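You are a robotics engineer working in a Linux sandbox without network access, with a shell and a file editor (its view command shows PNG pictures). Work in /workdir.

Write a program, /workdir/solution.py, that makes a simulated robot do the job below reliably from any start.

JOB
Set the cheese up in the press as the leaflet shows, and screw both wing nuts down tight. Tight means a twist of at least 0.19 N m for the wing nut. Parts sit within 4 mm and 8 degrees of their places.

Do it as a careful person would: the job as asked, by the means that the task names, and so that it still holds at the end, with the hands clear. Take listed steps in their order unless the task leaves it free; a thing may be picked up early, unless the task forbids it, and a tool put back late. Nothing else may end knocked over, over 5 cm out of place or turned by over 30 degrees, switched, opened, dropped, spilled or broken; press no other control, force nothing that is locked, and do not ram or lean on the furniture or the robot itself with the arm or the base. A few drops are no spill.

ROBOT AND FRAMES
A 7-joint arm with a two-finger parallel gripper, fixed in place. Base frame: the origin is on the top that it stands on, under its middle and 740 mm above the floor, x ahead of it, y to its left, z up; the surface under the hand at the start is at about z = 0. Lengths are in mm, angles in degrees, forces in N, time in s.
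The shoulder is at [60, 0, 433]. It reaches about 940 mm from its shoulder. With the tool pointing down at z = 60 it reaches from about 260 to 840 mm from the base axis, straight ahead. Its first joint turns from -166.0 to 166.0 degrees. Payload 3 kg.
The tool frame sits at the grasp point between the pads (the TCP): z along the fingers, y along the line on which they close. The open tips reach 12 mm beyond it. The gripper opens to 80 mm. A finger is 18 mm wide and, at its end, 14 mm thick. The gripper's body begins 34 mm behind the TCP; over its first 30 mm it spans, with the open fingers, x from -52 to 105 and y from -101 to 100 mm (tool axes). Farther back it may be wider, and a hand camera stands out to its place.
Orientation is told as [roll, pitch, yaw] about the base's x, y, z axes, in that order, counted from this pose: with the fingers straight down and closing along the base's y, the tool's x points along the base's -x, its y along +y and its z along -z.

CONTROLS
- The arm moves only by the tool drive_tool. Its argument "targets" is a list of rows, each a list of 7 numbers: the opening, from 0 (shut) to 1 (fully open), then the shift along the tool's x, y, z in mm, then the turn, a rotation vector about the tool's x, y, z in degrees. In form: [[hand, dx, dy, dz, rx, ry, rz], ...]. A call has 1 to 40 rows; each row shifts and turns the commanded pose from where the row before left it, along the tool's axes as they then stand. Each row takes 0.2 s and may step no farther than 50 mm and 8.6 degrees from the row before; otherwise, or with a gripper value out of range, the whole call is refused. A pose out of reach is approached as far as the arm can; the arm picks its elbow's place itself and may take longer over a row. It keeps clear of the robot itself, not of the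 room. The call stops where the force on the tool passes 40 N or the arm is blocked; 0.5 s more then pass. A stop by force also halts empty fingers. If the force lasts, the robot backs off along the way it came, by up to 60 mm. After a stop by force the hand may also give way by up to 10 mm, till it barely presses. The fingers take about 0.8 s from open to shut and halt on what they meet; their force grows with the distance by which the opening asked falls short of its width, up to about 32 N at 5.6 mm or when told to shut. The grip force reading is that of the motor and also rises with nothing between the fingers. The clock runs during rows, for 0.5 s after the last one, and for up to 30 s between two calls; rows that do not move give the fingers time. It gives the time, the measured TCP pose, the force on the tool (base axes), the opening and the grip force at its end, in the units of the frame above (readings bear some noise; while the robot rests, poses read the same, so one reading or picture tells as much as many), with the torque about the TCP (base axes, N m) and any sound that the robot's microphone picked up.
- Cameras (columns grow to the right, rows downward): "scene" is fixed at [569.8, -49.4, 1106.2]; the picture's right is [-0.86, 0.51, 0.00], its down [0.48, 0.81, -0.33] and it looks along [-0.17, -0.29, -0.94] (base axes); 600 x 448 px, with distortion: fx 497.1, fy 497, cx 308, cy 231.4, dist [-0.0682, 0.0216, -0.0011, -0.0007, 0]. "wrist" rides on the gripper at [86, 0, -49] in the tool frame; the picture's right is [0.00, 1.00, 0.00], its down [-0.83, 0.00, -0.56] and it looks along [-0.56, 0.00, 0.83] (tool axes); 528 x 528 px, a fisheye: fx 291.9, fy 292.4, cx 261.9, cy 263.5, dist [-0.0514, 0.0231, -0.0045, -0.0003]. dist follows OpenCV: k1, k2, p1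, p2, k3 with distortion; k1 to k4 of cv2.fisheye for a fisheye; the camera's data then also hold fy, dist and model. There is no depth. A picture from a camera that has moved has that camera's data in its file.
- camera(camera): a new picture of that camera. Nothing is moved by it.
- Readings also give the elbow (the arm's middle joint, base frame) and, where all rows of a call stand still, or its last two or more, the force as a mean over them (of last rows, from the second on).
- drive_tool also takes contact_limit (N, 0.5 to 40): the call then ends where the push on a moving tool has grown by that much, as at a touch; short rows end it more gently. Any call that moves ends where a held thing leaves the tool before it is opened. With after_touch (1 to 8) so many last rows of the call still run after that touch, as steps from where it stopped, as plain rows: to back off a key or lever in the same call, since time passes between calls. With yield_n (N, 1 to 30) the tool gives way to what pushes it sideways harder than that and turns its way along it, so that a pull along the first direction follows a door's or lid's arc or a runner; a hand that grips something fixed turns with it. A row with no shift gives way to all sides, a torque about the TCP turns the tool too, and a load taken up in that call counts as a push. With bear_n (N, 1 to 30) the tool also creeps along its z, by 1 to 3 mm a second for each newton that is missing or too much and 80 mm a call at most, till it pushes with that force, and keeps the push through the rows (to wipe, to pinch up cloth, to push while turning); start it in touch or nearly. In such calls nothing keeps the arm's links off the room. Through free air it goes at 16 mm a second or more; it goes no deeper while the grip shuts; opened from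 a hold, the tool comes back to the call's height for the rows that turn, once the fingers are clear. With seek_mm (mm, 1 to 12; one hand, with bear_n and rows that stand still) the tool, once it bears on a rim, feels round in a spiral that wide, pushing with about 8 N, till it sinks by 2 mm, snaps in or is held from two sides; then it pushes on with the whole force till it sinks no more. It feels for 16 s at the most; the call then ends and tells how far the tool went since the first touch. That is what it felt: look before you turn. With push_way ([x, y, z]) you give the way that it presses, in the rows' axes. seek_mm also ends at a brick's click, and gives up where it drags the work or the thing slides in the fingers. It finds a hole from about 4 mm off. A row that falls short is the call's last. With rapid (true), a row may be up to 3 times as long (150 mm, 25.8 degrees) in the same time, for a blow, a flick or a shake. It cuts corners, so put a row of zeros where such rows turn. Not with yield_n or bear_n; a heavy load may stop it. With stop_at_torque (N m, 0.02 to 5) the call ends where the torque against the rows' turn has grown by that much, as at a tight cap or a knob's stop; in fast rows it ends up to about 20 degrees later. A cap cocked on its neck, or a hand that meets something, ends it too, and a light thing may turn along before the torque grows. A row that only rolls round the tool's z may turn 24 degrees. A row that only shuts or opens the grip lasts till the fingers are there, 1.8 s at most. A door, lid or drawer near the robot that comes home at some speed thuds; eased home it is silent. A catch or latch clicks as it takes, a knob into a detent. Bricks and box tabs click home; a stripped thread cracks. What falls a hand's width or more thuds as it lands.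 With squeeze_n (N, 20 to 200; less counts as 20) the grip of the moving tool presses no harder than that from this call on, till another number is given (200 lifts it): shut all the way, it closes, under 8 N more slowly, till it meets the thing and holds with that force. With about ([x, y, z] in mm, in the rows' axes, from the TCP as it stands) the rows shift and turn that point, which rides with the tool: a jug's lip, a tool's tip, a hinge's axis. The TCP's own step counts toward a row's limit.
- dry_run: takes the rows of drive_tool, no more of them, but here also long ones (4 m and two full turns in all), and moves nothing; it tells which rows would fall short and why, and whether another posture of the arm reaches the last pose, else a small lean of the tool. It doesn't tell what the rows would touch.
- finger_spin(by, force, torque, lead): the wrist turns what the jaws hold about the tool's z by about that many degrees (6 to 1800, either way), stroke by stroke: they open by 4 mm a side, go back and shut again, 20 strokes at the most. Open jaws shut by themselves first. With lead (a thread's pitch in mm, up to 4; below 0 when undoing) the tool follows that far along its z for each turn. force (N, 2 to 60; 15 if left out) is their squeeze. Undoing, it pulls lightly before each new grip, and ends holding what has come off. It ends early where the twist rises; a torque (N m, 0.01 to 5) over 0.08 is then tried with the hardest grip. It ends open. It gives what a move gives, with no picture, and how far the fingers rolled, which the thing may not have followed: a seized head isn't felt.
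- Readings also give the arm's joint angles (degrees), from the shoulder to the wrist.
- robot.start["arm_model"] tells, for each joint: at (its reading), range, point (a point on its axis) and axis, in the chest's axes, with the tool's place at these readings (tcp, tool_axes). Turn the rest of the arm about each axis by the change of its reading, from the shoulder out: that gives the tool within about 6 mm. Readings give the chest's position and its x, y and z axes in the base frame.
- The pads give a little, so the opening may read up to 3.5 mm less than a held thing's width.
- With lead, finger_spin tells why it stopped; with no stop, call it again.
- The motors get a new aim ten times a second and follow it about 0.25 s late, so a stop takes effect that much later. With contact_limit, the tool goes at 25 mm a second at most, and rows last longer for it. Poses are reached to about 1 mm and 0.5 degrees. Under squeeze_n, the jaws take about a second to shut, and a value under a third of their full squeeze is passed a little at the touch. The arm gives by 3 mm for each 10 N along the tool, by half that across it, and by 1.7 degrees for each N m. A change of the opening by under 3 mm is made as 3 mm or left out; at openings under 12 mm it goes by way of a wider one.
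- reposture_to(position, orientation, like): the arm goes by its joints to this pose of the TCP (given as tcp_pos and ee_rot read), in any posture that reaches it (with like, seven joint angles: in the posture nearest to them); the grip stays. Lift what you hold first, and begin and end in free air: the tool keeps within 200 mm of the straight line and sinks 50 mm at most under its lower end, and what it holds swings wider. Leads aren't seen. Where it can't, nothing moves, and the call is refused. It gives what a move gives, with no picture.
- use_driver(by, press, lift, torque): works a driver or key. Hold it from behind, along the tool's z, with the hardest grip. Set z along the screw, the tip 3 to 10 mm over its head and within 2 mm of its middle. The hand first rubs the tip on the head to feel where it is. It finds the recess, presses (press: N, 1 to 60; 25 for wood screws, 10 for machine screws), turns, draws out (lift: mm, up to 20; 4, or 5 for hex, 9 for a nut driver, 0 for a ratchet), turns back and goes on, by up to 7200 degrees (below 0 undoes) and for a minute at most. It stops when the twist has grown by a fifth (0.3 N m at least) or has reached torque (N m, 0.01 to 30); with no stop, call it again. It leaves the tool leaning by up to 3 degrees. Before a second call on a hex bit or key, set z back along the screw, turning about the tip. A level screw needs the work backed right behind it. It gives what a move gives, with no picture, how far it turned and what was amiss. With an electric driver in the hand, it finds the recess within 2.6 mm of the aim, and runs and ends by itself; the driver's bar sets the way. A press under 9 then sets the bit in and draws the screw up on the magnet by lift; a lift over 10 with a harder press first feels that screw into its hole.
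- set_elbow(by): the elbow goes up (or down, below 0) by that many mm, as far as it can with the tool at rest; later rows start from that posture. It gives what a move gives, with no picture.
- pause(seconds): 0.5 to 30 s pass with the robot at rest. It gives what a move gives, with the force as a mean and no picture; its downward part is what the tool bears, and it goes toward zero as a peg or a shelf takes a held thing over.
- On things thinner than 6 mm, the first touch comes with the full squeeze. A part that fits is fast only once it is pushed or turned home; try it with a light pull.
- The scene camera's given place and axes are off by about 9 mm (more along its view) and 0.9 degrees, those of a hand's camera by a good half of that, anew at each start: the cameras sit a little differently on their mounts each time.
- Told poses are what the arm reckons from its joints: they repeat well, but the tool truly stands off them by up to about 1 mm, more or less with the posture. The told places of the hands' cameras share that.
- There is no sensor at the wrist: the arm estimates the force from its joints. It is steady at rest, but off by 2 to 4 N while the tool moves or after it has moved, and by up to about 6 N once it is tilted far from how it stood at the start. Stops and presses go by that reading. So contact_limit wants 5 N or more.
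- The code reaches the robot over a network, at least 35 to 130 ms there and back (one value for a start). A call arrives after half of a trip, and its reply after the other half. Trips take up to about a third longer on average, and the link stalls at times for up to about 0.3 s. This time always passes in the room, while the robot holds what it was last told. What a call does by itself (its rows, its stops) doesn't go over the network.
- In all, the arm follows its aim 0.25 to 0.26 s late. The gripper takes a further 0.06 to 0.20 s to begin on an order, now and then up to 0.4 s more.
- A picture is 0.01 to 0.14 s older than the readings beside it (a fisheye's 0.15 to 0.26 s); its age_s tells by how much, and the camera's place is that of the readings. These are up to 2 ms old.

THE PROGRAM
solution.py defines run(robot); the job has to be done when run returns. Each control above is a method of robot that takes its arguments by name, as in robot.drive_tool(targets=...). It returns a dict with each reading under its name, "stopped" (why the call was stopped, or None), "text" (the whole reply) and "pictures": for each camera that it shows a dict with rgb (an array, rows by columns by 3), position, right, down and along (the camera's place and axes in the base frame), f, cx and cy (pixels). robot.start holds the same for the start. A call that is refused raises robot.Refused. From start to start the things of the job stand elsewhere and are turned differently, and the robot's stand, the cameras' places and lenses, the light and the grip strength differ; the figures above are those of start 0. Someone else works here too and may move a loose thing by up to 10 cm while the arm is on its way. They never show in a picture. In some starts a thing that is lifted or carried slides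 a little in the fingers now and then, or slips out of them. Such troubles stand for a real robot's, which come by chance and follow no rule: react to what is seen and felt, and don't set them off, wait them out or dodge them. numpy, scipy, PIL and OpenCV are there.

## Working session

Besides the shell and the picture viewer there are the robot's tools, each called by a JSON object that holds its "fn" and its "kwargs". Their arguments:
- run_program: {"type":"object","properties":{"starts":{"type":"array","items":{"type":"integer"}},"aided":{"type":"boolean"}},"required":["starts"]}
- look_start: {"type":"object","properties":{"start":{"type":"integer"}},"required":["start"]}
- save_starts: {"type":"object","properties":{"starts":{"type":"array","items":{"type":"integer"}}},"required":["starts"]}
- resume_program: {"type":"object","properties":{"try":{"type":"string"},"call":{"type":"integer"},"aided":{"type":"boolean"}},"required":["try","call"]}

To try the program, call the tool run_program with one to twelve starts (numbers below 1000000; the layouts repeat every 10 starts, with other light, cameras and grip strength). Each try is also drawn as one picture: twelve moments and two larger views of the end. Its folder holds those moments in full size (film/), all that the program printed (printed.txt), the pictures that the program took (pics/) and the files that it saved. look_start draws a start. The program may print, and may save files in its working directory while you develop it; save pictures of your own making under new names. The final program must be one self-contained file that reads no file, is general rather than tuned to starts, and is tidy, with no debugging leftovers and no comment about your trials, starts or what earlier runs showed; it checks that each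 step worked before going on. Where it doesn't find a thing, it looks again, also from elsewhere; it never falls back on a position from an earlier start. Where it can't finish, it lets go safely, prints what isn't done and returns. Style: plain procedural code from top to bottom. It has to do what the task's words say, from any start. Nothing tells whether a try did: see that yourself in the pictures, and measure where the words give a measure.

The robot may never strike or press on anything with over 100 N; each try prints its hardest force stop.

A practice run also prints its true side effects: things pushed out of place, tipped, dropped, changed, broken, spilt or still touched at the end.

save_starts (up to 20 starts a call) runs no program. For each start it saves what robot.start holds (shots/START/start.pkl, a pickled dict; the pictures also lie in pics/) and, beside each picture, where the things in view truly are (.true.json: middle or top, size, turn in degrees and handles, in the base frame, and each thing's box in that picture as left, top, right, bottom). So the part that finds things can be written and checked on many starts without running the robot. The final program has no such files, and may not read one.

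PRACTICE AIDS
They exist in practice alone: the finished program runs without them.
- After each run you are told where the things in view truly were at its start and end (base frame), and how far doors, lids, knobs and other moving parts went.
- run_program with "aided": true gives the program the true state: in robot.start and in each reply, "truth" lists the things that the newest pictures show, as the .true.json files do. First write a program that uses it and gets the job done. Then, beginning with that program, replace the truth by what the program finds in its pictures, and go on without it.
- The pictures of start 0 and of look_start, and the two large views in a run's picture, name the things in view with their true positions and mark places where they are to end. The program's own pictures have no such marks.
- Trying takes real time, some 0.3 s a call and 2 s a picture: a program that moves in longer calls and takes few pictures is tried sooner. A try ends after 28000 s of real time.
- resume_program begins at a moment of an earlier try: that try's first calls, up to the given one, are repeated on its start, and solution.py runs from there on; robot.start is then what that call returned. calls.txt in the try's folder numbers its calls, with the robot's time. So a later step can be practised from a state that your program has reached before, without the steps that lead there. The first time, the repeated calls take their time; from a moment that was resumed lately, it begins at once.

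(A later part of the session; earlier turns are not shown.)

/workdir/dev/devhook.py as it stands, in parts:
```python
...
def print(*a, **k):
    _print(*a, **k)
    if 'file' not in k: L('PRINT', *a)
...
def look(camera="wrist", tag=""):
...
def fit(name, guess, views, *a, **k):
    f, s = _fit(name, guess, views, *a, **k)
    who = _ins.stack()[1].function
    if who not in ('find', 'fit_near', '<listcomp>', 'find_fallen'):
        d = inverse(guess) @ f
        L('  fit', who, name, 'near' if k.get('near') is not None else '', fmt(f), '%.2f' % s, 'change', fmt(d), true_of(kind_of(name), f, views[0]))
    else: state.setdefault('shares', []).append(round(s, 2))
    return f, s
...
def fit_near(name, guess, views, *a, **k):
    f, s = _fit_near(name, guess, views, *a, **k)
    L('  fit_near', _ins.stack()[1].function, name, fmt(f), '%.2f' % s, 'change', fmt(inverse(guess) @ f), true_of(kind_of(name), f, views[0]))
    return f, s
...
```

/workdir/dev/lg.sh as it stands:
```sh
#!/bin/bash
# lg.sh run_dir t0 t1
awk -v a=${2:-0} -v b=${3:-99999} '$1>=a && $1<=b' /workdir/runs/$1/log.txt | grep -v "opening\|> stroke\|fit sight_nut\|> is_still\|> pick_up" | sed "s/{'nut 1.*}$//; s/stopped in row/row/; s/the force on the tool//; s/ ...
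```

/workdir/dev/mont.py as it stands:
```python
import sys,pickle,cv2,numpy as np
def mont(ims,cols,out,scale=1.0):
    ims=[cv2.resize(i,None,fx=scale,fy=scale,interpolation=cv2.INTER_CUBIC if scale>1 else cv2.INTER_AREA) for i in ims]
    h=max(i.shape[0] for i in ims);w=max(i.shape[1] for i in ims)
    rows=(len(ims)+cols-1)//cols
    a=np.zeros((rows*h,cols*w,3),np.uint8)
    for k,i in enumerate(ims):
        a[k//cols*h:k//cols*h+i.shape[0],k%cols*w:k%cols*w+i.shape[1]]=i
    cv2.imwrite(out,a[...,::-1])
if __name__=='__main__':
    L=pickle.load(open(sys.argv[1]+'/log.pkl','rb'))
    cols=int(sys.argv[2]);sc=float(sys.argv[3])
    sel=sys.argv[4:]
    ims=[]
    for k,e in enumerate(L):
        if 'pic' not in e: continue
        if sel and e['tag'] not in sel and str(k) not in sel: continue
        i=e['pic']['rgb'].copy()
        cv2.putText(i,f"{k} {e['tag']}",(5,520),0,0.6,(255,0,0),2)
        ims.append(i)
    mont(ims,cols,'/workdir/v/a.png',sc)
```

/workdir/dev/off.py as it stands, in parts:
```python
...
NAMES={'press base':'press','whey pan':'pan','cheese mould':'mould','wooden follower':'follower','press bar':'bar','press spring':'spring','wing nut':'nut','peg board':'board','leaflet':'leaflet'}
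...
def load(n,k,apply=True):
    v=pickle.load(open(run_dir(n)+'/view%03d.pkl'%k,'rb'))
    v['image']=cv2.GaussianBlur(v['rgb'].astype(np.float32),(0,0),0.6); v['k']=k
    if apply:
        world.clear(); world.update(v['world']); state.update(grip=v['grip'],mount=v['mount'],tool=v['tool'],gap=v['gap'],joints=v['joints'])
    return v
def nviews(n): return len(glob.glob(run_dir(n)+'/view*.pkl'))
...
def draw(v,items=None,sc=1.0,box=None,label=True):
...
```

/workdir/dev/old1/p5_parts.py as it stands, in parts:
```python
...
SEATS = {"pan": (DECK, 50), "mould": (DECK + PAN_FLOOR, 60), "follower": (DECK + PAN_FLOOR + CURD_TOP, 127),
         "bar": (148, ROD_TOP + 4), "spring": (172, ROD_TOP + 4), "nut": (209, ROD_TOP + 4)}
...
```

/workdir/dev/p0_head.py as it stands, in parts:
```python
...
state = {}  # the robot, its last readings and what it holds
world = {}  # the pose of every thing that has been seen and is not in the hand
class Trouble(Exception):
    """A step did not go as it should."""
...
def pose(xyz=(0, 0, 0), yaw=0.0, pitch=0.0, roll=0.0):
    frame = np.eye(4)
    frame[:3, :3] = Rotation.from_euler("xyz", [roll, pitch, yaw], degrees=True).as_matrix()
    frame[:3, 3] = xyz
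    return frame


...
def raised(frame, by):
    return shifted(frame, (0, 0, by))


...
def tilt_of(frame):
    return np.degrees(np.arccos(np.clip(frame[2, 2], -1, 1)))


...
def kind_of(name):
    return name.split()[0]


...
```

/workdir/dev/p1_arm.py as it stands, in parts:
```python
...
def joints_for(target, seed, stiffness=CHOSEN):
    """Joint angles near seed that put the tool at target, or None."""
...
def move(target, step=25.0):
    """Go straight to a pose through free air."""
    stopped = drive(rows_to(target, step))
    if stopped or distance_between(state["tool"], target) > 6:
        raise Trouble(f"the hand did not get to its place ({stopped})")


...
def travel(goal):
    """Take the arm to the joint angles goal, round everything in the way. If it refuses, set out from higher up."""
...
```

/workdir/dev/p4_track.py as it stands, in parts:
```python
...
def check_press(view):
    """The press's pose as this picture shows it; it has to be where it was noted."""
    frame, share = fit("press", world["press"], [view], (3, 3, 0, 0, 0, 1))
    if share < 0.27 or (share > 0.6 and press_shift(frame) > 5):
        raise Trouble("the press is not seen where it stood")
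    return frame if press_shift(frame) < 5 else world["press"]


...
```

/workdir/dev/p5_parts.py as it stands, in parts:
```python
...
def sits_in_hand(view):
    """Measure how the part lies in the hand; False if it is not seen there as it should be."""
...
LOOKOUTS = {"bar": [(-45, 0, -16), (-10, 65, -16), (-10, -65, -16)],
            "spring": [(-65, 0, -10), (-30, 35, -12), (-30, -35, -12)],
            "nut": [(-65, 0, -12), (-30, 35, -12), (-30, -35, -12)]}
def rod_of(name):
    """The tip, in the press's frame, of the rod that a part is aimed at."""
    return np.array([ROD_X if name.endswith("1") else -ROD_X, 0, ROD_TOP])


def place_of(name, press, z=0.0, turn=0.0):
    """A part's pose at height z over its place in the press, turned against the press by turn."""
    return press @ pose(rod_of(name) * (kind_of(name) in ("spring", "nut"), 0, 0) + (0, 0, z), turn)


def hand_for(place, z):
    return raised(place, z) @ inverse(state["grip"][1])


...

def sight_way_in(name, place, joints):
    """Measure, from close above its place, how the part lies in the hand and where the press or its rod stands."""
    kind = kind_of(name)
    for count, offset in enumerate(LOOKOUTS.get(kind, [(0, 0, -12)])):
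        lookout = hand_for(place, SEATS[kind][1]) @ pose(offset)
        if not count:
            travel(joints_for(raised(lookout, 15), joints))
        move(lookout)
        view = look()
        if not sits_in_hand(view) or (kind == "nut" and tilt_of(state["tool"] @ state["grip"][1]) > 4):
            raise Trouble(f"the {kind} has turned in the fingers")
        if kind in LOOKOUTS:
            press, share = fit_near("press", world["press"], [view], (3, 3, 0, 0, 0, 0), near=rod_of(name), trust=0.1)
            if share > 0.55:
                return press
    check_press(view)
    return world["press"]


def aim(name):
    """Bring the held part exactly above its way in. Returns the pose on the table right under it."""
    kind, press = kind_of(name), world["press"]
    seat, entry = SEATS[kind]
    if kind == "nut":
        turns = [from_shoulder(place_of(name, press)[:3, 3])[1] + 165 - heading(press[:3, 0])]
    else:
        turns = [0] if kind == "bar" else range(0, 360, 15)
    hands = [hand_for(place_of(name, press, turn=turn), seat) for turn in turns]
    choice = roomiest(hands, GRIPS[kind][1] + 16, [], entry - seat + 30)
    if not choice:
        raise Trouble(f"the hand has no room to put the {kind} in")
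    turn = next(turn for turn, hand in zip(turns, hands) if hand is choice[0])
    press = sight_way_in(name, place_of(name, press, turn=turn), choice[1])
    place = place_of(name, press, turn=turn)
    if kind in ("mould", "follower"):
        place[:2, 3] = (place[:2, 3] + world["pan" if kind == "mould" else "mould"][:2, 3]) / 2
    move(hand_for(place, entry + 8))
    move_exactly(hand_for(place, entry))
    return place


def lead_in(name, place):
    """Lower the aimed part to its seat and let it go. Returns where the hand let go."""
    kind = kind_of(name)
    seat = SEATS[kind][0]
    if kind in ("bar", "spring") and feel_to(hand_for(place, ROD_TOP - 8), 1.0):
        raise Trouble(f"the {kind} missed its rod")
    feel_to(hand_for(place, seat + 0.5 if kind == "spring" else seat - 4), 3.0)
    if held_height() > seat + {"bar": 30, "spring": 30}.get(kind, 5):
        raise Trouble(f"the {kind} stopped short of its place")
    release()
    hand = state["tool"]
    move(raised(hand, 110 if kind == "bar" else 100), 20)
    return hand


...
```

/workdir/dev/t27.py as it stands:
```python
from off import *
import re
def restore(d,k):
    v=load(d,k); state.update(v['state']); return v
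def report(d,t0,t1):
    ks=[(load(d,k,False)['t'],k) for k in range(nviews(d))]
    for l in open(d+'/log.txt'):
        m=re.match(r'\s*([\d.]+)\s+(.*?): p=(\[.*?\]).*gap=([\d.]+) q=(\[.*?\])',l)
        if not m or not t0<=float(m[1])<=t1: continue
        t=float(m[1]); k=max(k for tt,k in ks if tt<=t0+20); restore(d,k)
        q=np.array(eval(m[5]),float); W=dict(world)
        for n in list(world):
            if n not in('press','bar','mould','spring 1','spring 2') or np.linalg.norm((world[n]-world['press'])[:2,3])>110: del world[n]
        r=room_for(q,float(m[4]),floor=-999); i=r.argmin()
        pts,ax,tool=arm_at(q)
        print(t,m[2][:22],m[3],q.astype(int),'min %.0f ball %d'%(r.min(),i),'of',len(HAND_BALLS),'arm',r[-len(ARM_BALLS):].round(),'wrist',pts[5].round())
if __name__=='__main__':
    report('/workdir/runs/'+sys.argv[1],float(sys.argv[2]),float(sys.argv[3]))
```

```bash
cd /workdir/dev; for s in 72 63 64; do echo == $s; grep "sight_way_in press\|PRINT\|SWING" ../runs/026_start$s/log.txt | sed 's/  */ /g; s/fit_near sight_way_in press p=.*rpy=\[[^]]*\] \(0\...\|1.00\) change/tip \1/; s/rpy=.*//' | cut -c1-120; done; T=$(grep "stopped short" ../runs/026_start64/log.txt | awk '{print int($1)}'); ./lg.sh 026_start64 $((T-45)) $((T+110)) 190 | grep -v "travelled\|circle\|look_round"
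```

```text
== 72
 264.6 PRINT Mishap: the bar slipped out of the fingers.
 382.4 tip 0.00 p=[-0. -0. 0.] 
 385.6 tip 0.84 p=[-0.8 -0.6 0. ] 
 389.7 tip 0.74 p=[ 0.8 -0.6 0. ] 
 435.7 tip 0.82 p=[0.6 1.6 0. ] 
 438.9 tip 0.87 p=[-0.5 1.5 0. ] 
 442.2 tip 0.95 p=[0.5 0.8 0. ] 
 519.1 PRINT Mishap: the spring slipped out of the fingers.
 587.8 SWING FAILED to [ 1.5 -14.2 0.1 161.5 -0.2 32.6 -107.9]: p=[430.8, 55.6, 192.1] rot=[0.2, 0.8, 136.9] F=[-0.9, 0.
 587.8 PRINT Mishap: the arm was stopped on its way (the held thing left the tool; the commanded pose is now the measure
 764.7 tip 0.81 p=[ 0.2 -0.8 0. ] 
 768.7 tip 0.86 p=[-0.2 -1.2 0. ] 
 772.1 tip 0.83 p=[ 0.7 -1.4 0. ] 
 813.7 tip 0.74 p=[-0.9 1.2 0. ] 
 817.5 tip 0.60 p=[-0.3 1.7 0. ] 
 821.4 tip 0.53 p=[-1.6 1.3 0. ] 
 838.4 PRINT Mishap: the nut did not take the thread.
 916.8 tip 0.81 p=[-0.8 1. 0. ] 
 920.2 tip 0.69 p=[-0.1 1.6 0. ] 
 923.9 tip 0.67 p=[-1.1 1.6 0. ] 
1004.2 tip 0.63 p=[-1.3 -1.8 0. ] 
1007.9 tip 0.53 p=[-0.9 -1.1 0. ] 
1011.4 tip 0.67 p=[-1.4 -1. 0. ] 
1348.5 PRINT The cheese is set up in the press and both wing nuts are tight.
== 63
 269.9 tip 0.96 p=[0. 0.4 0. ] 
 273.5 tip 0.77 p=[0.3 0.4 0. ] 
 277.8 tip 0.81 p=[-0.4 0.7 0. ] 
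 369.1 tip 0.88 p=[-0.2 -0.4 0. ] 
 372.8 tip 0.90 p=[ 0.3 -0.7 0. ] 
 376.5 tip 0.77 p=[-0.1 -0.5 0. ] 
 421.6 tip 0.92 p=[-0.2 0.5 0. ] 
 424.8 tip 0.86 p=[0.3 0.4 0. ] 
 428.2 tip 0.95 p=[0.2 0.6 0. ] 
 475.4 tip 0.72 p=[ 0.2 -0.8 0. ] 
 479.0 tip 0.60 p=[-0.5 -0.7 0. ] 
 482.6 tip 0.73 p=[ 0.4 -1.1 0. ] 
 529.1 tip 0.64 p=[0.2 0.2 0. ] 
 533.1 tip 0.47 p=[-0.2 0.1 0. ] 
 536.5 tip 0.60 p=[0.1 0.1 0. ] 
 848.1 PRINT The cheese is set up in the press and both wing nuts are tight.
== 64
 146.0 PRINT Mishap: the mould stopped short of its place.
 317.1 tip 0.85 p=[ 0.1 -0. 0. ] 
 320.7 tip 0.81 p=[-0.1 0. 0. ] 
 324.8 tip 0.85 p=[-0.6 0.2 0. ] 
 413.8 tip 0.77 p=[-0.4 -0.5 0. ] 
 417.0 tip 0.95 p=[-0.2 -0.7 0. ] 
 420.3 tip 1.00 p=[-0.6 -0.5 0. ] 
 462.8 tip 0.96 p=[-0. 0.3 0. ] 
 465.9 tip 0.82 p=[0.1 0.1 0. ] 
 469.3 tip 1.00 p=[-0.3 0.3 0. ] 
 510.6 tip 0.72 p=[-0.4 -0.9 0. ] 
 514.9 tip 0.53 p=[-0.3 -1.2 0. ] 
 518.3 tip 0.60 p=[ 0.3 -1. 0. ] 
 601.3 tip 0.76 p=[ 0.4 -0.3 0. ] 
 604.7 tip 0.60 p=[-0.2 -0.1 0. ] 
 608.2 tip 0.60 p=[ 0.9 -0.4 0. ] 
 940.7 PRINT The cheese is set up in the press and both wing nuts are tight.
 101.2 look 12 is_still_there p=[ 545.4 -389.2 166.1] rpy=[ 0.1 0.1 -74.9] gap 18.8
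 101.2 find mould 140 p=[ 594.2 -376.7 0. ] rpy=[0. 0. 0.] 0.81 0.17 0.21 0.19 0.16 
 107.2 drive feel_to 11 : p=[544.7, -390.2, 75.3] rot=[-0.1, -0.1, -75.3] F=[0.1, 0.5, 0.7] gap=27.8 q=[-37, 47, -2, 106, 3, 27, 35] 
 109.5 look 13 grip p=[ 544.7 -390. 75.5] rpy=[ 0. -0.2 -75.1] gap 4.6
 109.5 fit_near sits_in_hand mould p=[ 594. -376.6 0.2] rpy=[ 0.3 -0.3 -75.1] 0.69 change p=[-0. -0.1 0.2] rpy=[ 0.3 -0.3 -0. ] 
 113.4 > aim mould 
 118.8 look 14 sight_way_in p=[ 316.7 -479.6 147.9] rpy=[ -0.2 -0. -38.5] gap 3.8
 118.8 fit_near sits_in_hand mould p=[ 348. -441.1 68.8] rpy=[ -0.5 -0.4 -38.5] 0.78 change p=[ 1.1 -1.2 -3.6] rpy=[-0.6 -0.3 0. ] 
 118.8 fit_near sits_in_hand mould p=[ 348. -441. 68.8] rpy=[ -0.4 -0.3 -38.5] 0.81 change p=[-0.1 0. 0. ] rpy=[0.1 0.1 0. ] 
 118.8 fit check_press press p=[ 347.8 -438.7 0. ] rpy=[ 0. 0. -53.2] 0.77 change p=[-0.8 0.7 0. ] rpy=[0. 0. 0.3] 
 125.4 > lead_in mould 
 128.2 drive feel_to 10 : p=[317.7, -479.1, 114.8] rot=[0.4, 0.2, -38.4] F=[-1.0, -0.7, -3.6] gap=3.8 q=[-61, 33, -1, 126, 2, 21, -25] row 10: touch
 131.0 > check_seat mould 
 132.1 look 15 check_seat p=[ 316.8 -478.3 214.4] rpy=[ 0.4 0.2 -38.4] gap 20.0
 132.1 fit check_press press p=[ 347.5 -439.6 0. ] rpy=[ 0. 0. -53.4] 0.73 change p=[-0.2 -0. 0. ] rpy=[ 0. 0. -0.] 
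 132.1 fit_near check_seat mould p=[ 350.1 -440.1 36. ] rpy=[ 0. 0. -38.4] 0.91 change p=[2.3 1.1 0. ] rpy=[ 0. 0. -0.] 
 132.1 > take_again 
 137.2 drive feel_to 20 : p=[318.8, -478.8, 114.8] rot=[0.4, 0.3, -38.4] F=[-1.0, -0.7, 0.4] gap=20.0 q=[-60, 34, -1, 126, 3, 21, -25] 
 143.6 > lead_in mould 
 144.8 drive feel_to 4 : p=[314.5, -478.1, 119.7] rot=[0.4, 0.2, -38.4] F=[0.2, -0.3, -3.3] gap=3.8 q=[-60, 32, -1, 126, 3, 22, -26] row 3: touch
 146.0 drive feel_to 4 : p=[314.5, -477.6, 119.7] rot=[0.3, 0.2, -38.5] F=[0.3, -0.4, -3.1] gap=3.8 q=[-60, 32, -2, 126, 3, 22, -26] row 3: touch
 146.0 PRINT Mishap: the mould stopped short of its place.
 146.0 > back_off 
 148.9 drive back_off 4 {'contact_limit': 20}: p=[315.0, -477.7, 150.3] rot=[0.1, 0.2, -38.5] F=[-0.3, -0.5, -5.1] gap=3.8 q=[-60, 28, -2, 128, 2, 25, -25] 
 148.9 > set_aside 
 148.9 way_aside tight 0.00 lift 18 to p=[ 195. -597.9 78.7] rpy=[ 0.2 0.3 -38.5] q [-74, 46, -3, 108, 5, 26, -42]
 155.4 > set_down 99.34591342275604 
 162.3 drive feel_to 34 : p=[195.2, -597.1, 83.5] rot=[0.4, 0.4, -38.4] F=[-1.2, 0.3, -2.8] gap=3.8 q=[-74, 45, -4, 109, 6, 27, -43] row 32: touch
 163.5 drive feel_to 6 : p=[195.5, -596.9, 83.5] rot=[0.4, 0.4, -38.5] F=[-1.1, -0.2, -2.2] gap=3.8 q=[-74, 45, -4, 109, 6, 27, -42] row 3: touch
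 166.7 > locate_press 
 186.8 find press 160 p=[ 347.7 -439.8 0. ] rpy=[ 0. 0. 126.6] 0.85 0.3 
 186.8 > grip mould 
 191.3 look 20 is_still_there p=[ 180. -537. 166.1] rpy=[-0.2 0. 66.6] gap 19.7
 191.3 find mould 140 p=[ 227.1 -557.4 0. ] rpy=[0. 0. 0.] 0.84 0.16 0.25 0.15 
 196.2 drive feel_to 10 : p=[180.0, -536.4, 75.9] rot=[0.4, 0.1, 66.1] F=[0.3, 0.3, -1.2] gap=27.8 q=[-77, 40, 0, 122, 0, 18, -143] 
 198.5 look 21 grip p=[ 180.2 -536.7 76.1] rpy=[ 0.1 0.1 66. ] gap 4.3
 198.5 fit_near sits_in_hand mould p=[ 226.8 -556.2 0.1] rpy=[-0.2 -0.9 66. ] 0.63 change p=[1. 0.9 0.1] rpy=[-0.2 -0.9 0. ] 
 202.7 > aim mould 
 206.4 look 22 sight_way_in p=[ 300.7 -458.9 148.1] rpy=[ 0.1 0.9 111.5] gap 4.3
 206.4 fit_near sits_in_hand mould p=[ 347.3 -441.5 71.4] rpy=[ 0.2 0.5 111.5] 0.80 change p=[-1. 0.8 -0.7] rpy=[ 0.4 0.6 -0. ] 
 206.4 fit check_press press p=[ 347.2 -439.7 0. ] rpy=[ 0. 0. -53.4] 0.79 change p=[-0.3 -0.4 0. ] rpy=[0. 0. 0.1] 
 212.1 > lead_in mould 
 215.1 drive feel_to 10 : p=[300.5, -458.6, 112.0] rot=[-0.2, 0.2, 111.4] F=[-1.1, -0.9, -3.1] gap=4.3 q=[-64, 31, 1, 131, -2, 17, -173] row 10: touch
 217.9 > check_seat mould 
 219.0 look 23 check_seat p=[ 301.1 -457.5 212.4] rpy=[ -0.2 0.2 111.4] gap 20.3
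 219.0 fit check_press press p=[ 347.5 -439.9 0. ] rpy=[ 0. 0. -53.3] 0.84 change p=[-0. -0.2 0. ] rpy=[0. 0. 0.1] 
 219.0 fit_near check_seat mould p=[ 347.8 -439.6 35.7] rpy=[ 0. 0. 111.4] 0.90 change p=[ 0.1 -0.4 -0.3] rpy=[0. 0. 0.] 
 219.0 > grip follower 
 227.9 look 24 is_still_there p=[ 669.7 -523.9 125.5] rpy=[ 0.1 31. 135.2] gap 20.3
 227.9 find follower 140 p=[ 700. -557.1 0. ] rpy=[0. 0. 0.] 0.94 0.1 0.12 0.1 0.1 
 233.5 drive feel_to 11 : p=[699.4, -556.6, 47.1] rot=[-0.2, 31.2, 134.5] F=[-1.1, -0.8, 0.1] gap=60.3 q=[-40, 88, -3, 43, -1, 19, -173] 
 235.2 > set_aside 
 235.2 way_aside tight 0.00 lift 18 to p=[ 639.1 -496.6 46.1] rpy=[ -0.2 31.2 134.5] q [-37, 68, -4, 83, 0, -2, -172]
 240.4 > set_down 28.499999999999915 
 242.8 drive feel_to 10 : p=[638.8, -496.7, 46.7] rot=[-0.2, 31.2, 134.5] F=[-1.4, -0.7, -2.0] gap=37.4 q=[-38, 68, -4, 83, -3, -2, -170] row 9: touch
 243.9 drive feel_to 4 : p=[639.6, -496.7, 46.7] rot=[-0.2, 31.2, 134.5] F=[-1.3, -1.1, -1.4] gap=37.4 q=[-38, 68, -4, 83, -3, -2, -169] row 2: touch
 247.1 > grip follower 
 252.0 look 25 is_still_there p=[ 640.8 -497.6 137.9] rpy=[-0. -0.1 89.7] gap 53.4
 252.0 find follower 140 p=[ 640.7 -497.2 0. ] rpy=[0. 0. 0.] 0.88 0.09 0.15 0.11 
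```

```bash
cd /workdir/dev; T=$(grep "take the thread" ../runs/026_start72/log.txt | awk '{print int($1)}'); ./lg.sh 026_start72 $((T-45)) $((T+10)) 190 | grep -v "travelled\|circle\|look_round"; python3 - <<'E'
from off import *
from t27 import restore
d='/workdir/runs/026_start72'; ims=[]; seen=[]
for k in range(nviews(d)):
    v=load(d,k,False)
    if v['tag']=='sight_way_in' and kind_of(v['grip'][0]) in LOOKOUTS and seen.count(kind_of(v['grip'][0]))<3:
        seen.append(kind_of(v['grip'][0])); v=restore(d,k); ims.append(draw(v,None,0.9))
mont(ims,3,'/workdir/v/a.png')
E
```

```text
 793.4 look 78 is_still_there p=[315.8 131. 116.1] rpy=[-0.1 0. 15.4] gap 39.8
 793.4 find nut 1 140 p=[317.8 127.7 10. ] rpy=[ 0. 0. 16.3] 0.93 
 798.8 drive feel_to 10 : p=[318.4, 128.5, 25.7] rot=[0.2, 0.0, 16.6] F=[0.3, -0.7, 0.9] gap=43.7 q=[26, 40, 0, 162, -1, -22, 10] 
 801.1 look 79 grip p=[318.4 128.5 25.7] rpy=[ 0.2 0. 16.6] gap 20.6
 801.1 fit_near sits_in_hand nut 1 p=[317. 127.6 11.4] rpy=[ 0. -1.1 16.2] 0.68 change p=[-0.8 0.2 1.4] rpy=[ 0. -1.1 -0.1] 
 801.1 fit_near sits_in_hand nut 1 p=[316.5 127.5 11.7] rpy=[-0. 0. 16.2] 0.67 change p=[-0.5 0. 0.3] rpy=[-0. 0. -0.1] 
 804.8 > aim nut 1 
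 813.7 look 80 sight_way_in p=[584.4 -61.4 250.7] rpy=[ 0.3 0. 157.2] gap 20.6
 813.7 fit_near sits_in_hand nut 1 p=[586.6 -61.8 236.7] rpy=[ 0.1 -0.4 156.5] 0.82 change p=[-0.1 -0.1 -0. ] rpy=[ 0. -0.4 -0.3] 
 813.7 fit_near sits_in_hand nut 1 p=[586.8 -61.9 236.8] rpy=[ 0.1 0. 156.5] 0.83 change p=[-0.2 -0. 0.1] rpy=[-0. 0. -0.3] 
 813.7 fit_near sight_way_in press p=[547. -68.8 0. ] rpy=[ 0. 0. -10.4] 0.74 change p=[-0.9 1.2 0. ] rpy=[0. 0. 0.] 
 817.5 look 81 sight_way_in p=[ 602. -108.9 249.7] rpy=[ 0. 0.3 157.1] gap 20.6
 817.5 fit_near sits_in_hand nut 1 p=[ 604.4 -109.3 235.7] rpy=[ -0.2 -0.6 156.7] 0.79 change p=[ 0.1 0. -0.1] rpy=[ 0. -0.9 0.3] 
 817.5 fit_near sits_in_hand nut 1 p=[ 604.7 -109.4 235.8] rpy=[ -0.2 0.3 156.8] 0.76 change p=[-0.3 -0. 0.1] rpy=[ 0. -0. 0.4] 
 817.5 fit_near sight_way_in press p=[547.7 -68.4 0. ] rpy=[ 0. 0. -10.4] 0.60 change p=[-0.3 1.7 0. ] rpy=[0. 0. 0.] 
 821.4 look 82 sight_way_in p=[629.8 -43. 249.8] rpy=[ 0.2 -0.1 156.6] gap 20.6
 821.4 fit_near sits_in_hand nut 1 p=[632.2 -43.4 235.9] rpy=[ 0. -0.8 155.6] 0.86 change p=[ 0.2 -0. 0. ] rpy=[ 0. -0.7 -0.7] 
 821.4 fit_near sits_in_hand nut 1 p=[632.5 -43.5 236.1] rpy=[ 0. -0.1 155.5] 0.81 change p=[-0.3 -0. 0.1] rpy=[-0. 0. -0.8] 
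 821.4 fit_near sight_way_in press p=[546.3 -68.5 0. ] rpy=[ 0. 0. -10.4] 0.53 change p=[-1.6 1.3 0. ] rpy=[0. 0. 0.] 
 821.4 fit check_press press p=[547.1 -67.7 0. ] rpy=[ 0. 0. -10.4] 0.90 change p=[-1. 2.3 0. ] rpy=[ 0. 0. -0.1] 
 827.8 > start_thread nut 1 
 830.2 drive feel_to 17 : p=[643.2, -87.6, 235.4] rot=[0.3, -0.2, 157.6] F=[-0.3, -2.3, 2.1] gap=20.6 q=[-8, 23, 0, 118, 0, 39, -166] row 9: touch
 832.0 drive feel_to 14 : p=[643.3, -87.6, 235.4] rot=[0.3, -0.2, 157.6] F=[-0.8, -2.7, 2.2] gap=20.6 q=[-9, 23, 0, 118, 0, 39, -166] row 6: touch
 836.2 drive roll 17 {'bear_n': 5}: p=[644.2, -87.3, 235.5] rot=[0.2, 0.0, -82.9] F=[-1.9, -1.0, 2.8] gap=20.6 q=[27, 28, -37, 118, 26, 42, 57] 
 838.4 drive start_thread 8 {'contact_limit': 7}: p=[643.7, -87.6, 239.4] rot=[0.1, -0.1, -82.7] F=[-1.3, -0.5, -1.1] gap=20.6 q=[28, 28, -37, 118, 25, 42, 58] 
 838.4 PRINT Mishap: the nut did not take the thread.
 838.4 > back_off 
 840.6 drive back_off 2 {'contact_limit': 20}: p=[643.6, -87.4, 249.5] rot=[0.1, -0.1, -82.7] F=[1.1, -1.8, -0.6] gap=20.6 q=[28, 27, -38, 118, 24, 43, 58] 
 840.6 > set_aside 
 840.6 way_aside tight 0.00 lift 18 to p=[643.6 62.6 13.7] rpy=[ 0.2 -0. -82.7] q [26, 55, -17, 107, 38, 23, 63]
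```

View /workdir/v/a.png

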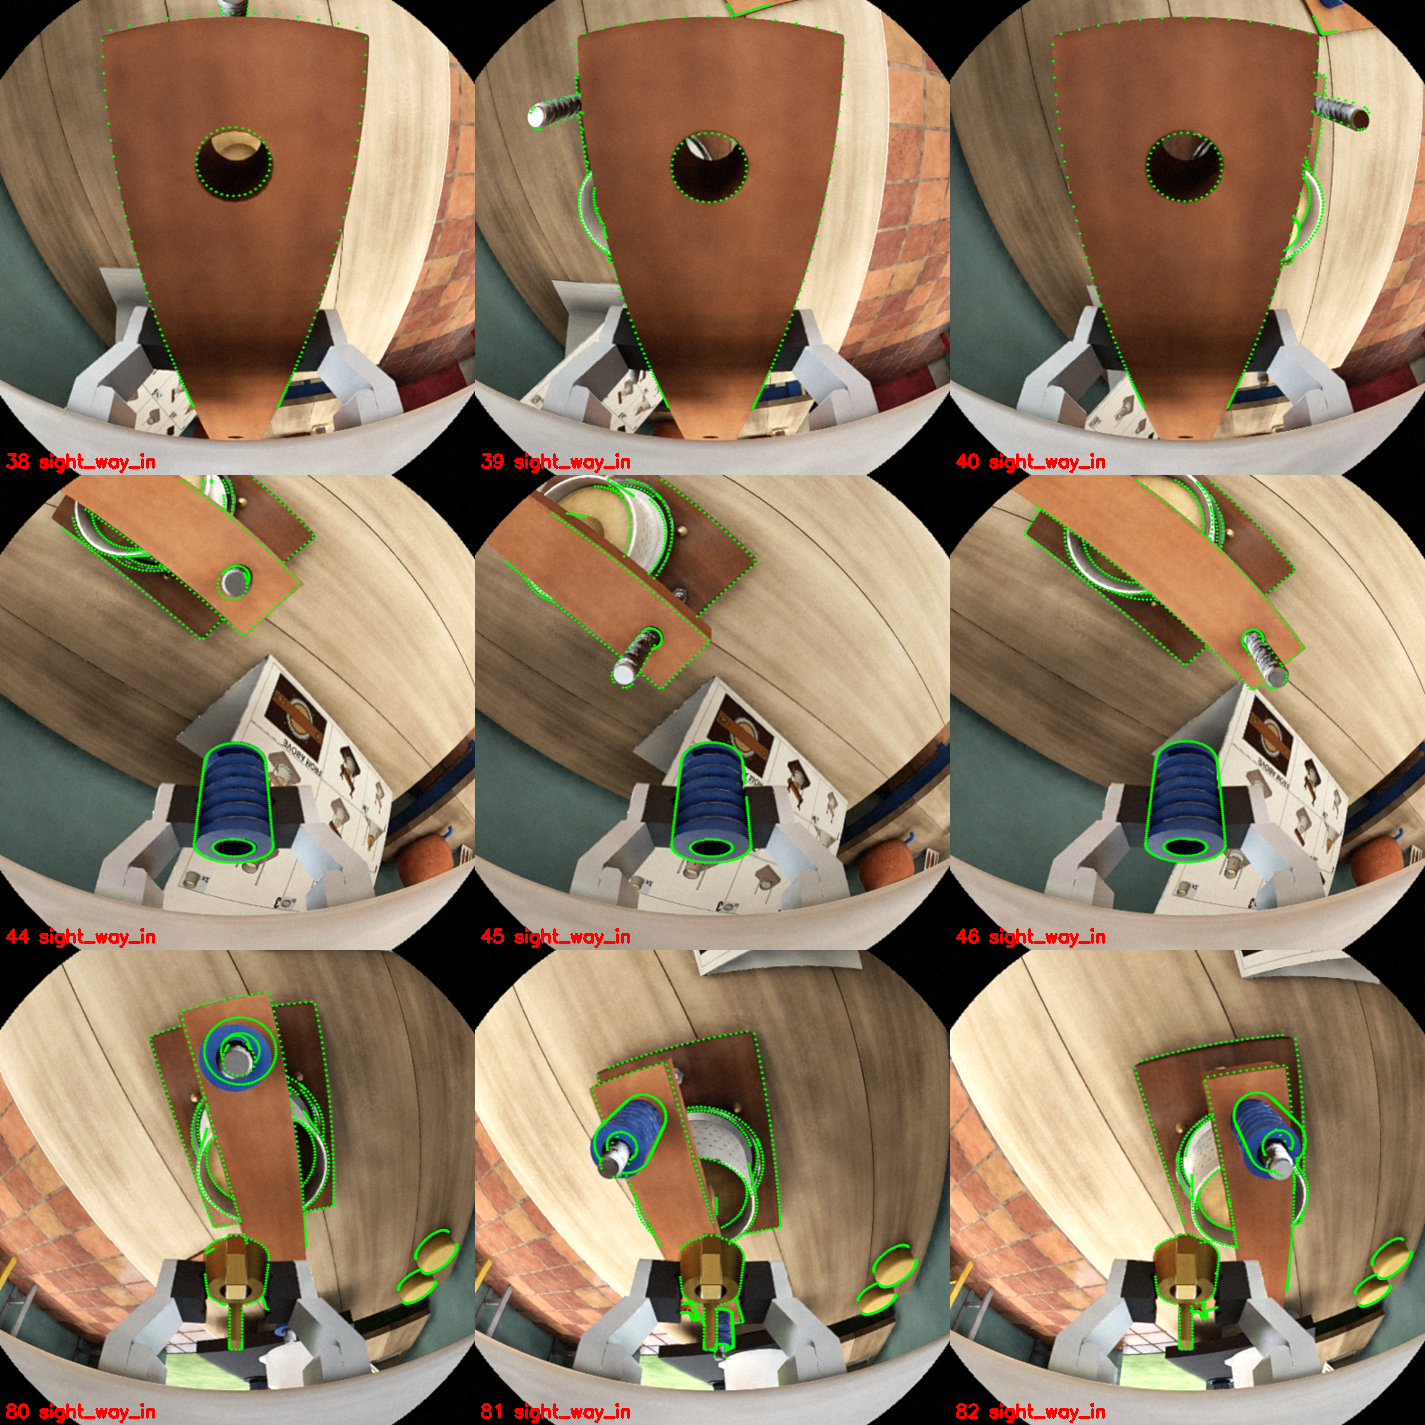

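```bash
cd /workdir/dev; python3 - <<'E'
s=open('p5_parts.py').read()
old=s[s.index('def sight_way_in'):s.index('def aim(name)')]
new='''def sight_way_in(name, place, joints):
    """Measure, from close above its place, how the part lies in the hand and where the press or its rod stands."""
    kind, tips = kind_of(name), []
    for count, offset in enumerate(LOOKOUTS.get(kind, [(0, 0, -12)])):
        lookout = hand_for(place, SEATS[kind][1]) @ pose(offset)
        if not count:
            travel(joints_for(raised(lookout, 15), joints))
        move(lookout)
        view = look()
        if not sits_in_hand(view) or (kind == "nut" and tilt_of(state["tool"] @ state["grip"][1]) > 4):
            raise Trouble(f"the {kind} has turned in the fingers")
        if kind in LOOKOUTS:
            tips.append(fit_near("press", world["press"], [view], (3, 3, 0, 0, 0, 0), near=rod_of(name), trust=0.1))
            if tips[-1][1] > 0.58:
                break
    press, share = max(tips, key=lambda tip: tip[1], default=(None, 0))
    if share > 0.42:
        return press
    check_press(view)
    return world["press"]


'''
s=s.replace(old,new)
s=s.replace('{"bar": 30, "spring": 30}.get(kind, 5)','(30 if kind in ("bar", "spring") else 8)')
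open('p5_parts.py','w').write(s)
E
for s in 72 78 82; do echo == $s; grep "check_seat pan\|check_seat mould\|take_again\|feel_to" ../runs/025_start$s/log.txt | sed 's/  */ /g' | cut -c1-150 | awk '$1<230' | grep -v "> check"; grep -m1 "fit find_press" ../runs/025_start$s/log.txt | cut -c1-100; done
```

```text
== 72
 72.9 drive feel_to 10 {'contact_limit': 7.0}: p=[803.3, -2.0, 16.3] rot=[0.0, -0.1, 164.8] F=[-1.8, -2.4, 1.5] T=[0.26, -0.26, 0.02] gap=26.5 q=[0, 7
 97.2 drive feel_to 8 {'contact_limit': 7.0}: p=[562.3, -5.5, 48.7] rot=[3.6, 0.0, 169.9] F=[-0.7, -1.3, 1.4] T=[0.31, -0.11, 0.03] gap=3.2 q=[6, 41, 
 101.0 fit_near check_seat pan p=[548.4 -70.1 32.1] rpy=[ 0. 0. 169.9] 0.90 change p=[-2.2 1.2 0.1] rpy=[0. 0. 0.] 
 101.0 > take_again {'nut 1': 240.0, 'nut 2': 240.0}
 106.4 drive feel_to 21 {'contact_limit': 7.0}: p=[562.5, -6.1, 47.7] rot=[3.7, -0.3, 169.9] F=[0.4, -2.2, 0.7] T=[0.23, -0.07, 0.01] gap=19.4 q=[5, 4
 114.5 drive feel_to 4 {'contact_limit': 7.0}: p=[560.9, -3.6, 48.1] rot=[3.5, 0.0, 169.8] F=[-1.0, -2.2, 0.5] T=[0.28, -0.11, -0.07] gap=3.4 q=[5, 41
 118.4 fit_near check_seat pan p=[546.7 -67.3 32.1] rpy=[ 0. 0. 169.8] 0.93 change p=[-0. -1.5 0.1] rpy=[ 0. 0. -0.] 
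 128.4 drive feel_to 11 {'contact_limit': 7.0}: p=[684.8, 112.4, 74.7] rot=[0.0, 0.0, 150.0] F=[-0.1, -1.5, 1.0] T=[0.19, -0.04, -0.04] gap=27.4 q=[11
 153.0 drive feel_to 10 {'contact_limit': 7.0}: p=[524.7, -114.5, 114.1] rot=[-0.3, -0.1, 154.4] F=[-0.7, 0.5, -2.4] T=[-0.36, -0.02, 0.02] gap=3.7 q=
 156.8 fit_near check_seat mould p=[548. -69.2 36.2] rpy=[ 0. 0. 154.4] 0.89 change p=[ 0.5 -0.3 0.2] rpy=[0. 0. 0.] 
 195.9 drive feel_to 11 {'contact_limit': 7.0}: p=[902.6, 133.3, 51.4] rot=[0.1, 35.2, 179.9] F=[-1.0, -1.1, 1.1] T=[0.01, 0.1, 0.09] gap=59.7 q=[12, 
 205.0 drive feel_to 10 {'contact_limit': 7.0}: p=[813.0, 132.4, 51.5] rot=[0.0, 35.3, 179.9] F=[-0.1, -1.7, 0.3] T=[0.17, 0.0, 0.06] gap=37.4 q=[19, 
 206.3 drive feel_to 4 {'contact_limit': 7.0}: p=[812.5, 132.4, 51.6] rot=[0.0, 35.3, 179.9] F=[-0.7, -2.4, 1.4] T=[0.23, 0.04, 0.05] gap=37.4 q=[19, 
 220.4 drive feel_to 10 {'contact_limit': 7.0}: p=[816.4, 134.2, 47.4] rot=[-0.2, -0.1, 119.4] F=[0.4, -1.2, 0.7] T=[0.1, -0.1, -0.07] gap=60.4 q=[10,
  24.4   fit find_press press  p=[547.7 -70.1   0. ] rpy=[  0.    0.  -10.4] 0.83 change p=[12.6 -1.
== 78
 71.9 drive feel_to 11 {'contact_limit': 7.0}: p=[820.3, 91.8, 15.7] rot=[0.3, 0.2, 165.1] F=[1.2, -1.7, 0.3] T=[0.17, -0.04, 0.15] gap=26.7 q=[8, 82,
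 94.1 drive feel_to 8 {'contact_limit': 7.0}: p=[573.0, 115.4, 48.4] rot=[3.4, 0.3, 177.0] F=[0.9, -1.3, 1.3] T=[0.29, -0.08, 0.1] gap=3.5 q=[18, 42, 
 97.9 fit_near check_seat pan p=[569.2 48.7 32. ] rpy=[ 0. 0. 177.] 0.92 change p=[-1.8 1. 0. ] rpy=[0. 0. 0.] 
 97.9 > take_again {'nut 1': 240.0, 'nut 2': 240.0}
 103.0 drive feel_to 20 {'contact_limit': 7.0}: p=[572.8, 115.8, 48.1] rot=[3.4, 0.3, 177.0] F=[0.9, -2.4, 0.3] T=[0.17, -0.17, 0.14] gap=19.6 q=[17, 
 110.5 drive feel_to 4 {'contact_limit': 7.0}: p=[570.5, 117.4, 48.0] rot=[3.4, 0.4, 177.0] F=[1.1, -0.7, 1.0] T=[0.11, 0.03, 0.09] gap=3.5 q=[17, 42,
 114.2 fit_near check_seat pan p=[566.7 52. 31.7] rpy=[ 0. 0. 177.] 0.94 change p=[ 0.9 -2.4 -0.3] rpy=[ 0. 0. -0.] 
 114.2 > take_again {'nut 1': 240.0, 'nut 2': 240.0}
 119.4 drive feel_to 20 {'contact_limit': 7.0}: p=[571.2, 116.6, 47.5] rot=[3.4, 0.1, 177.0] F=[2.9, -3.1, -2.6] T=[0.47, 0.18, 0.17] gap=19.3 q=[16, 
 127.2 drive feel_to 4 {'contact_limit': 7.0}: p=[570.9, 115.3, 48.1] rot=[3.2, 0.4, 177.4] F=[3.0, -0.4, 0.9] T=[0.08, 0.2, 0.07] gap=3.2 q=[15, 42, 
 131.0 fit_near check_seat pan p=[566.9 51.9 31.7] rpy=[ 0. 0. 177.4] 0.89 change p=[ 0.9 -2.4 -0.3] rpy=[0. 0. 0.] 
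 140.2 drive feel_to 11 {'contact_limit': 7.0}: p=[669.7, 190.7, 75.0] rot=[-0.2, -0.1, 149.8] F=[2.4, -0.6, -1.3] T=[0.1, 0.12, 0.13] gap=27.4 q=[16,
 163.6 drive feel_to 10 {'contact_limit': 7.0}: p=[551.9, 3.4, 111.3] rot=[-0.2, 0.1, 162.2] F=[2.4, -1.0, -1.4] T=[-0.05, 0.32, -0.04] gap=3.7 q=[0, 
 167.5 fit_near check_seat mould p=[567.5 50.9 35.8] rpy=[ 0. 0. 162.2] 0.88 change p=[ 1.4 -1.2 -0.2] rpy=[0. 0. 0.] 
 181.1 drive feel_to 11 {'contact_limit': 7.0}: p=[883.3, 231.0, 52.7] rot=[0.1, 41.9, -179.5] F=[0.7, -3.1, 0.9] T=[0.21, 0.04, 0.38] gap=59.8 q=[24,
 189.7 drive feel_to 10 {'contact_limit': 7.0}: p=[793.2, 231.0, 52.6] rot=[0.1, 42.0, -179.6] F=[-0.3, -0.7, 1.2] T=[0.14, -0.15, 0.38] gap=37.0 q=[3
 191.0 drive feel_to 4 {'contact_limit': 7.0}: p=[792.6, 231.0, 52.4] rot=[0.1, 42.0, -179.6] F=[-0.5, -3.8, 3.2] T=[0.44, 0.08, 0.54] gap=37.0 q=[38,
 203.9 drive feel_to 11 {'contact_limit': 7.0}: p=[797.3, 231.5, 47.0] rot=[0.4, 0.1, 90.4] F=[1.2, -1.0, 0.1] T=[0.02, -0.03, 0.05] gap=60.0 q=[17, 7
 226.2 drive feel_to 15 {'contact_limit': 7.0}: p=[568.3, 50.2, 135.2] rot=[0.1, 0.9, 132.1] F=[1.7, -0.8, 0.3] T=[0.08, -0.02, 0.18] gap=37.3 q=[5, 2
  24.6   fit find_press press  p=[568.4  49.    0. ] rpy=[ 0.   0.  -2.9] 0.88 change p=[-1.9  1.2  
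== 82
 75.1 drive feel_to 11 {'contact_limit': 7.0}: p=[803.3, -2.8, 16.2] rot=[0.0, -0.1, 165.0] F=[-0.4, 0.1, -2.0] T=[0.1, -0.14, 0.16] gap=26.7 q=[-1, 7
 135.7 drive feel_to 11 {'contact_limit': 7.0}: p=[804.6, -43.4, 16.0] rot=[-0.2, -0.1, 60.3] F=[-0.1, -0.4, 1.0] T=[0.11, 0.0, 0.16] gap=27.0 q=[-4, 
 160.1 drive feel_to 8 {'contact_limit': 7.0}: p=[575.5, -7.6, 48.4] rot=[-2.9, 0.1, -24.8] F=[0.7, -1.7, -1.6] T=[0.12, -0.17, 0.34] gap=2.9 q=[4, 42
 163.9 fit_near check_seat pan p=[546.8 -68.1 31.8] rpy=[ 0. 0. -24.7] 0.84 change p=[-0.8 0.8 -0.2] rpy=[ 0. 0. -0.] 
 172.5 drive feel_to 11 {'contact_limit': 7.0}: p=[683.7, 111.8, 75.4] rot=[0.1, 0.0, -30.1] F=[0.6, -0.4, 0.1] T=[0.16, 0.06, 0.18] gap=28.1 q=[11, 4
  24.8   fit find_press press  p=[546.8 -69.7   0. ] rpy=[ 0.   0.  -9.6] 0.84 change p=[ 0.4 -5.7  
```

```bash
cd /workdir/runs; ls 025_start72 | grep -v "^view"; ls 025_start72/film | head -30; head -c 600 025_start72/printed.txt; grep -l "truly" -r 025_start72 | head
```

```text
calls.txt
film
film.png
log.txt
pics
printed.txt
solution.py
00_0s.png
01_49s.png
02_97s.png
03_140s.png
04_200s.png
05_278s.png
06_429s.png
07_593s.png
08_733s.png
09_870s.png
10_1077s.png
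11_1251s.png
Mishap: the bar slipped out of the fingers.
Mishap: the arm cannot swing there (it found no way there; nothing moved).
Mishap: the press is not seen where it stood.
Mishap: the press is not seen where it stood.
Mishap: the press is not seen where it stood.
Mishap: the press is not seen where it stood.
Mishap: the press is not seen where it stood.
Mishap: the press is not seen where it stood.
Mishap: the press is not seen where it stood.
Mishap: the press is not seen where it stood.
Mishap: the press is not seen where it stood.
Mishap: the press is not seen where it stood.
Stopped: the bar coul
```

```bash
cd /workdir/dev; cat > t37.py <<'E'
from off import *
for d in sorted(glob.glob('/workdir/runs/0[12]*')):
    for k in range(nviews(d)):
        try: v=load(d,k,False)
        except Exception: break
        if v['tag']!='check_seat' or not v.get('truth'): continue
        T={NAMES.get(o['name']):o for o in v['truth']}
        if 'pan' not in T or 'press' not in T or T['pan']['foot_top_z'][0]<25 or ('mould' in T and T['mould']['foot_top_z'][0]>20): continue
        v=load(d,k); world.setdefault('pan',pose())
        tp=np.array(T['press']['centre'][:2]); tn=np.array(T['pan']['centre'][:2])
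        f,s=fit('press',world['press'],[v],(3,3,0,0,0,1))
        g,s2=fit_near('pan',place_of('pan',f,32),[v],(5,5,1,0,0,0))
        u=v['tool'][:2,3]-tn; u/=np.linalg.norm(u); R=np.array([u,[-u[1],u[0]]])
        print(d[-11:],k,'true off',R@(tn-tp),'| world press err',R@(world['press'][:2,3]-tp),'view press err',R@(f[:2,3]-tp),'pan err',R@(g[:2,3]-tn),'z %.1f'%g[2,3],T['pan']['centre'],T['pan']['foot_top_z'])
        break
E
python3 t37.py
```

```text
019_start10 9 true off [ 0.85 -0.53] | world press err [ 1.74 -0.31] view press err [ 1.65 -0.77] pan err [ 1.02 -0.87] z 32.1 [351.0, -434.0, 42.0] [32.0, 52.0]
019_start17 7 true off [ 2.   -0.05] | world press err [-0.51  1.29] view press err [-0.39  1.64] pan err [-1.21  1.99] z 32.2 [541.0, -76.0, 42.0] [32.0, 52.0]
020_start21 9 true off [2.19 2.05] | world press err [-0.03  0.4 ] view press err [0.15 0.62] pan err [-0.93 -0.66] z 31.8 [353.0, -412.0, 42.0] [32.0, 52.0]
020_start22 7 true off [0. 0.] | world press err [ 0.13 -0.18] view press err [0.55 0.15] pan err [-0.28  0.44] z 32.3 [547.0, -70.0, 42.0] [32.0, 52.0]
020_start23 7 true off [ 1.51 -1.31] | world press err [-0.87  0.94] view press err [-0.33  0.86] pan err [-0.7   1.33] z 32.0 [434.0, -332.0, 42.0] [32.0, 52.0]
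020_start24 8 true off [2.55 1.21] | world press err [ 0.49 -0.41] view press err [ 0.84 -0.68] pan err [-0.24 -0.9 ] z 31.6 [349.0, -438.0, 42.0] [32.0, 52.0]
020_start25 7 true off [ 0.98 -1.02] | world press err [-0.4  -0.55] view press err [ 0.09 -0.28] pan err [-0.35  0.43] z 32.2 [564.0, -151.0, 42.0] [32.0, 52.0]
020_start26 8 true off [2.26 1.7 ] | world press err [0.7  0.96] view press err [0.44 0.75] pan err [-0.9  -0.82] z 31.6 [545.0, -126.0, 42.0] [32.0, 52.0]
022_start40 11 true off [ 1.41 -0.08] | world press err [ 0.76 -0.28] view press err [ 0.33 -0.93] pan err [-0.33 -0.71] z 32.0 [351.0, -433.0, 42.0] [32.0, 52.0]
022_start41 13 true off [ 0.63 -2.14] | world press err [-0.45 -0.81] view press err [-0.23 -0.15] pan err [-0.59  0.26] z 32.0 [355.0, -416.0, 42.0] [32.0, 52.0]
022_start42 11 true off [ 1.15 -0.82] | world press err [0.13 0.98] view press err [0.34 0.55] pan err [-0.65  1.3 ] z 31.6 [548.0, -69.0, 42.0] [32.0, 52.0]
```

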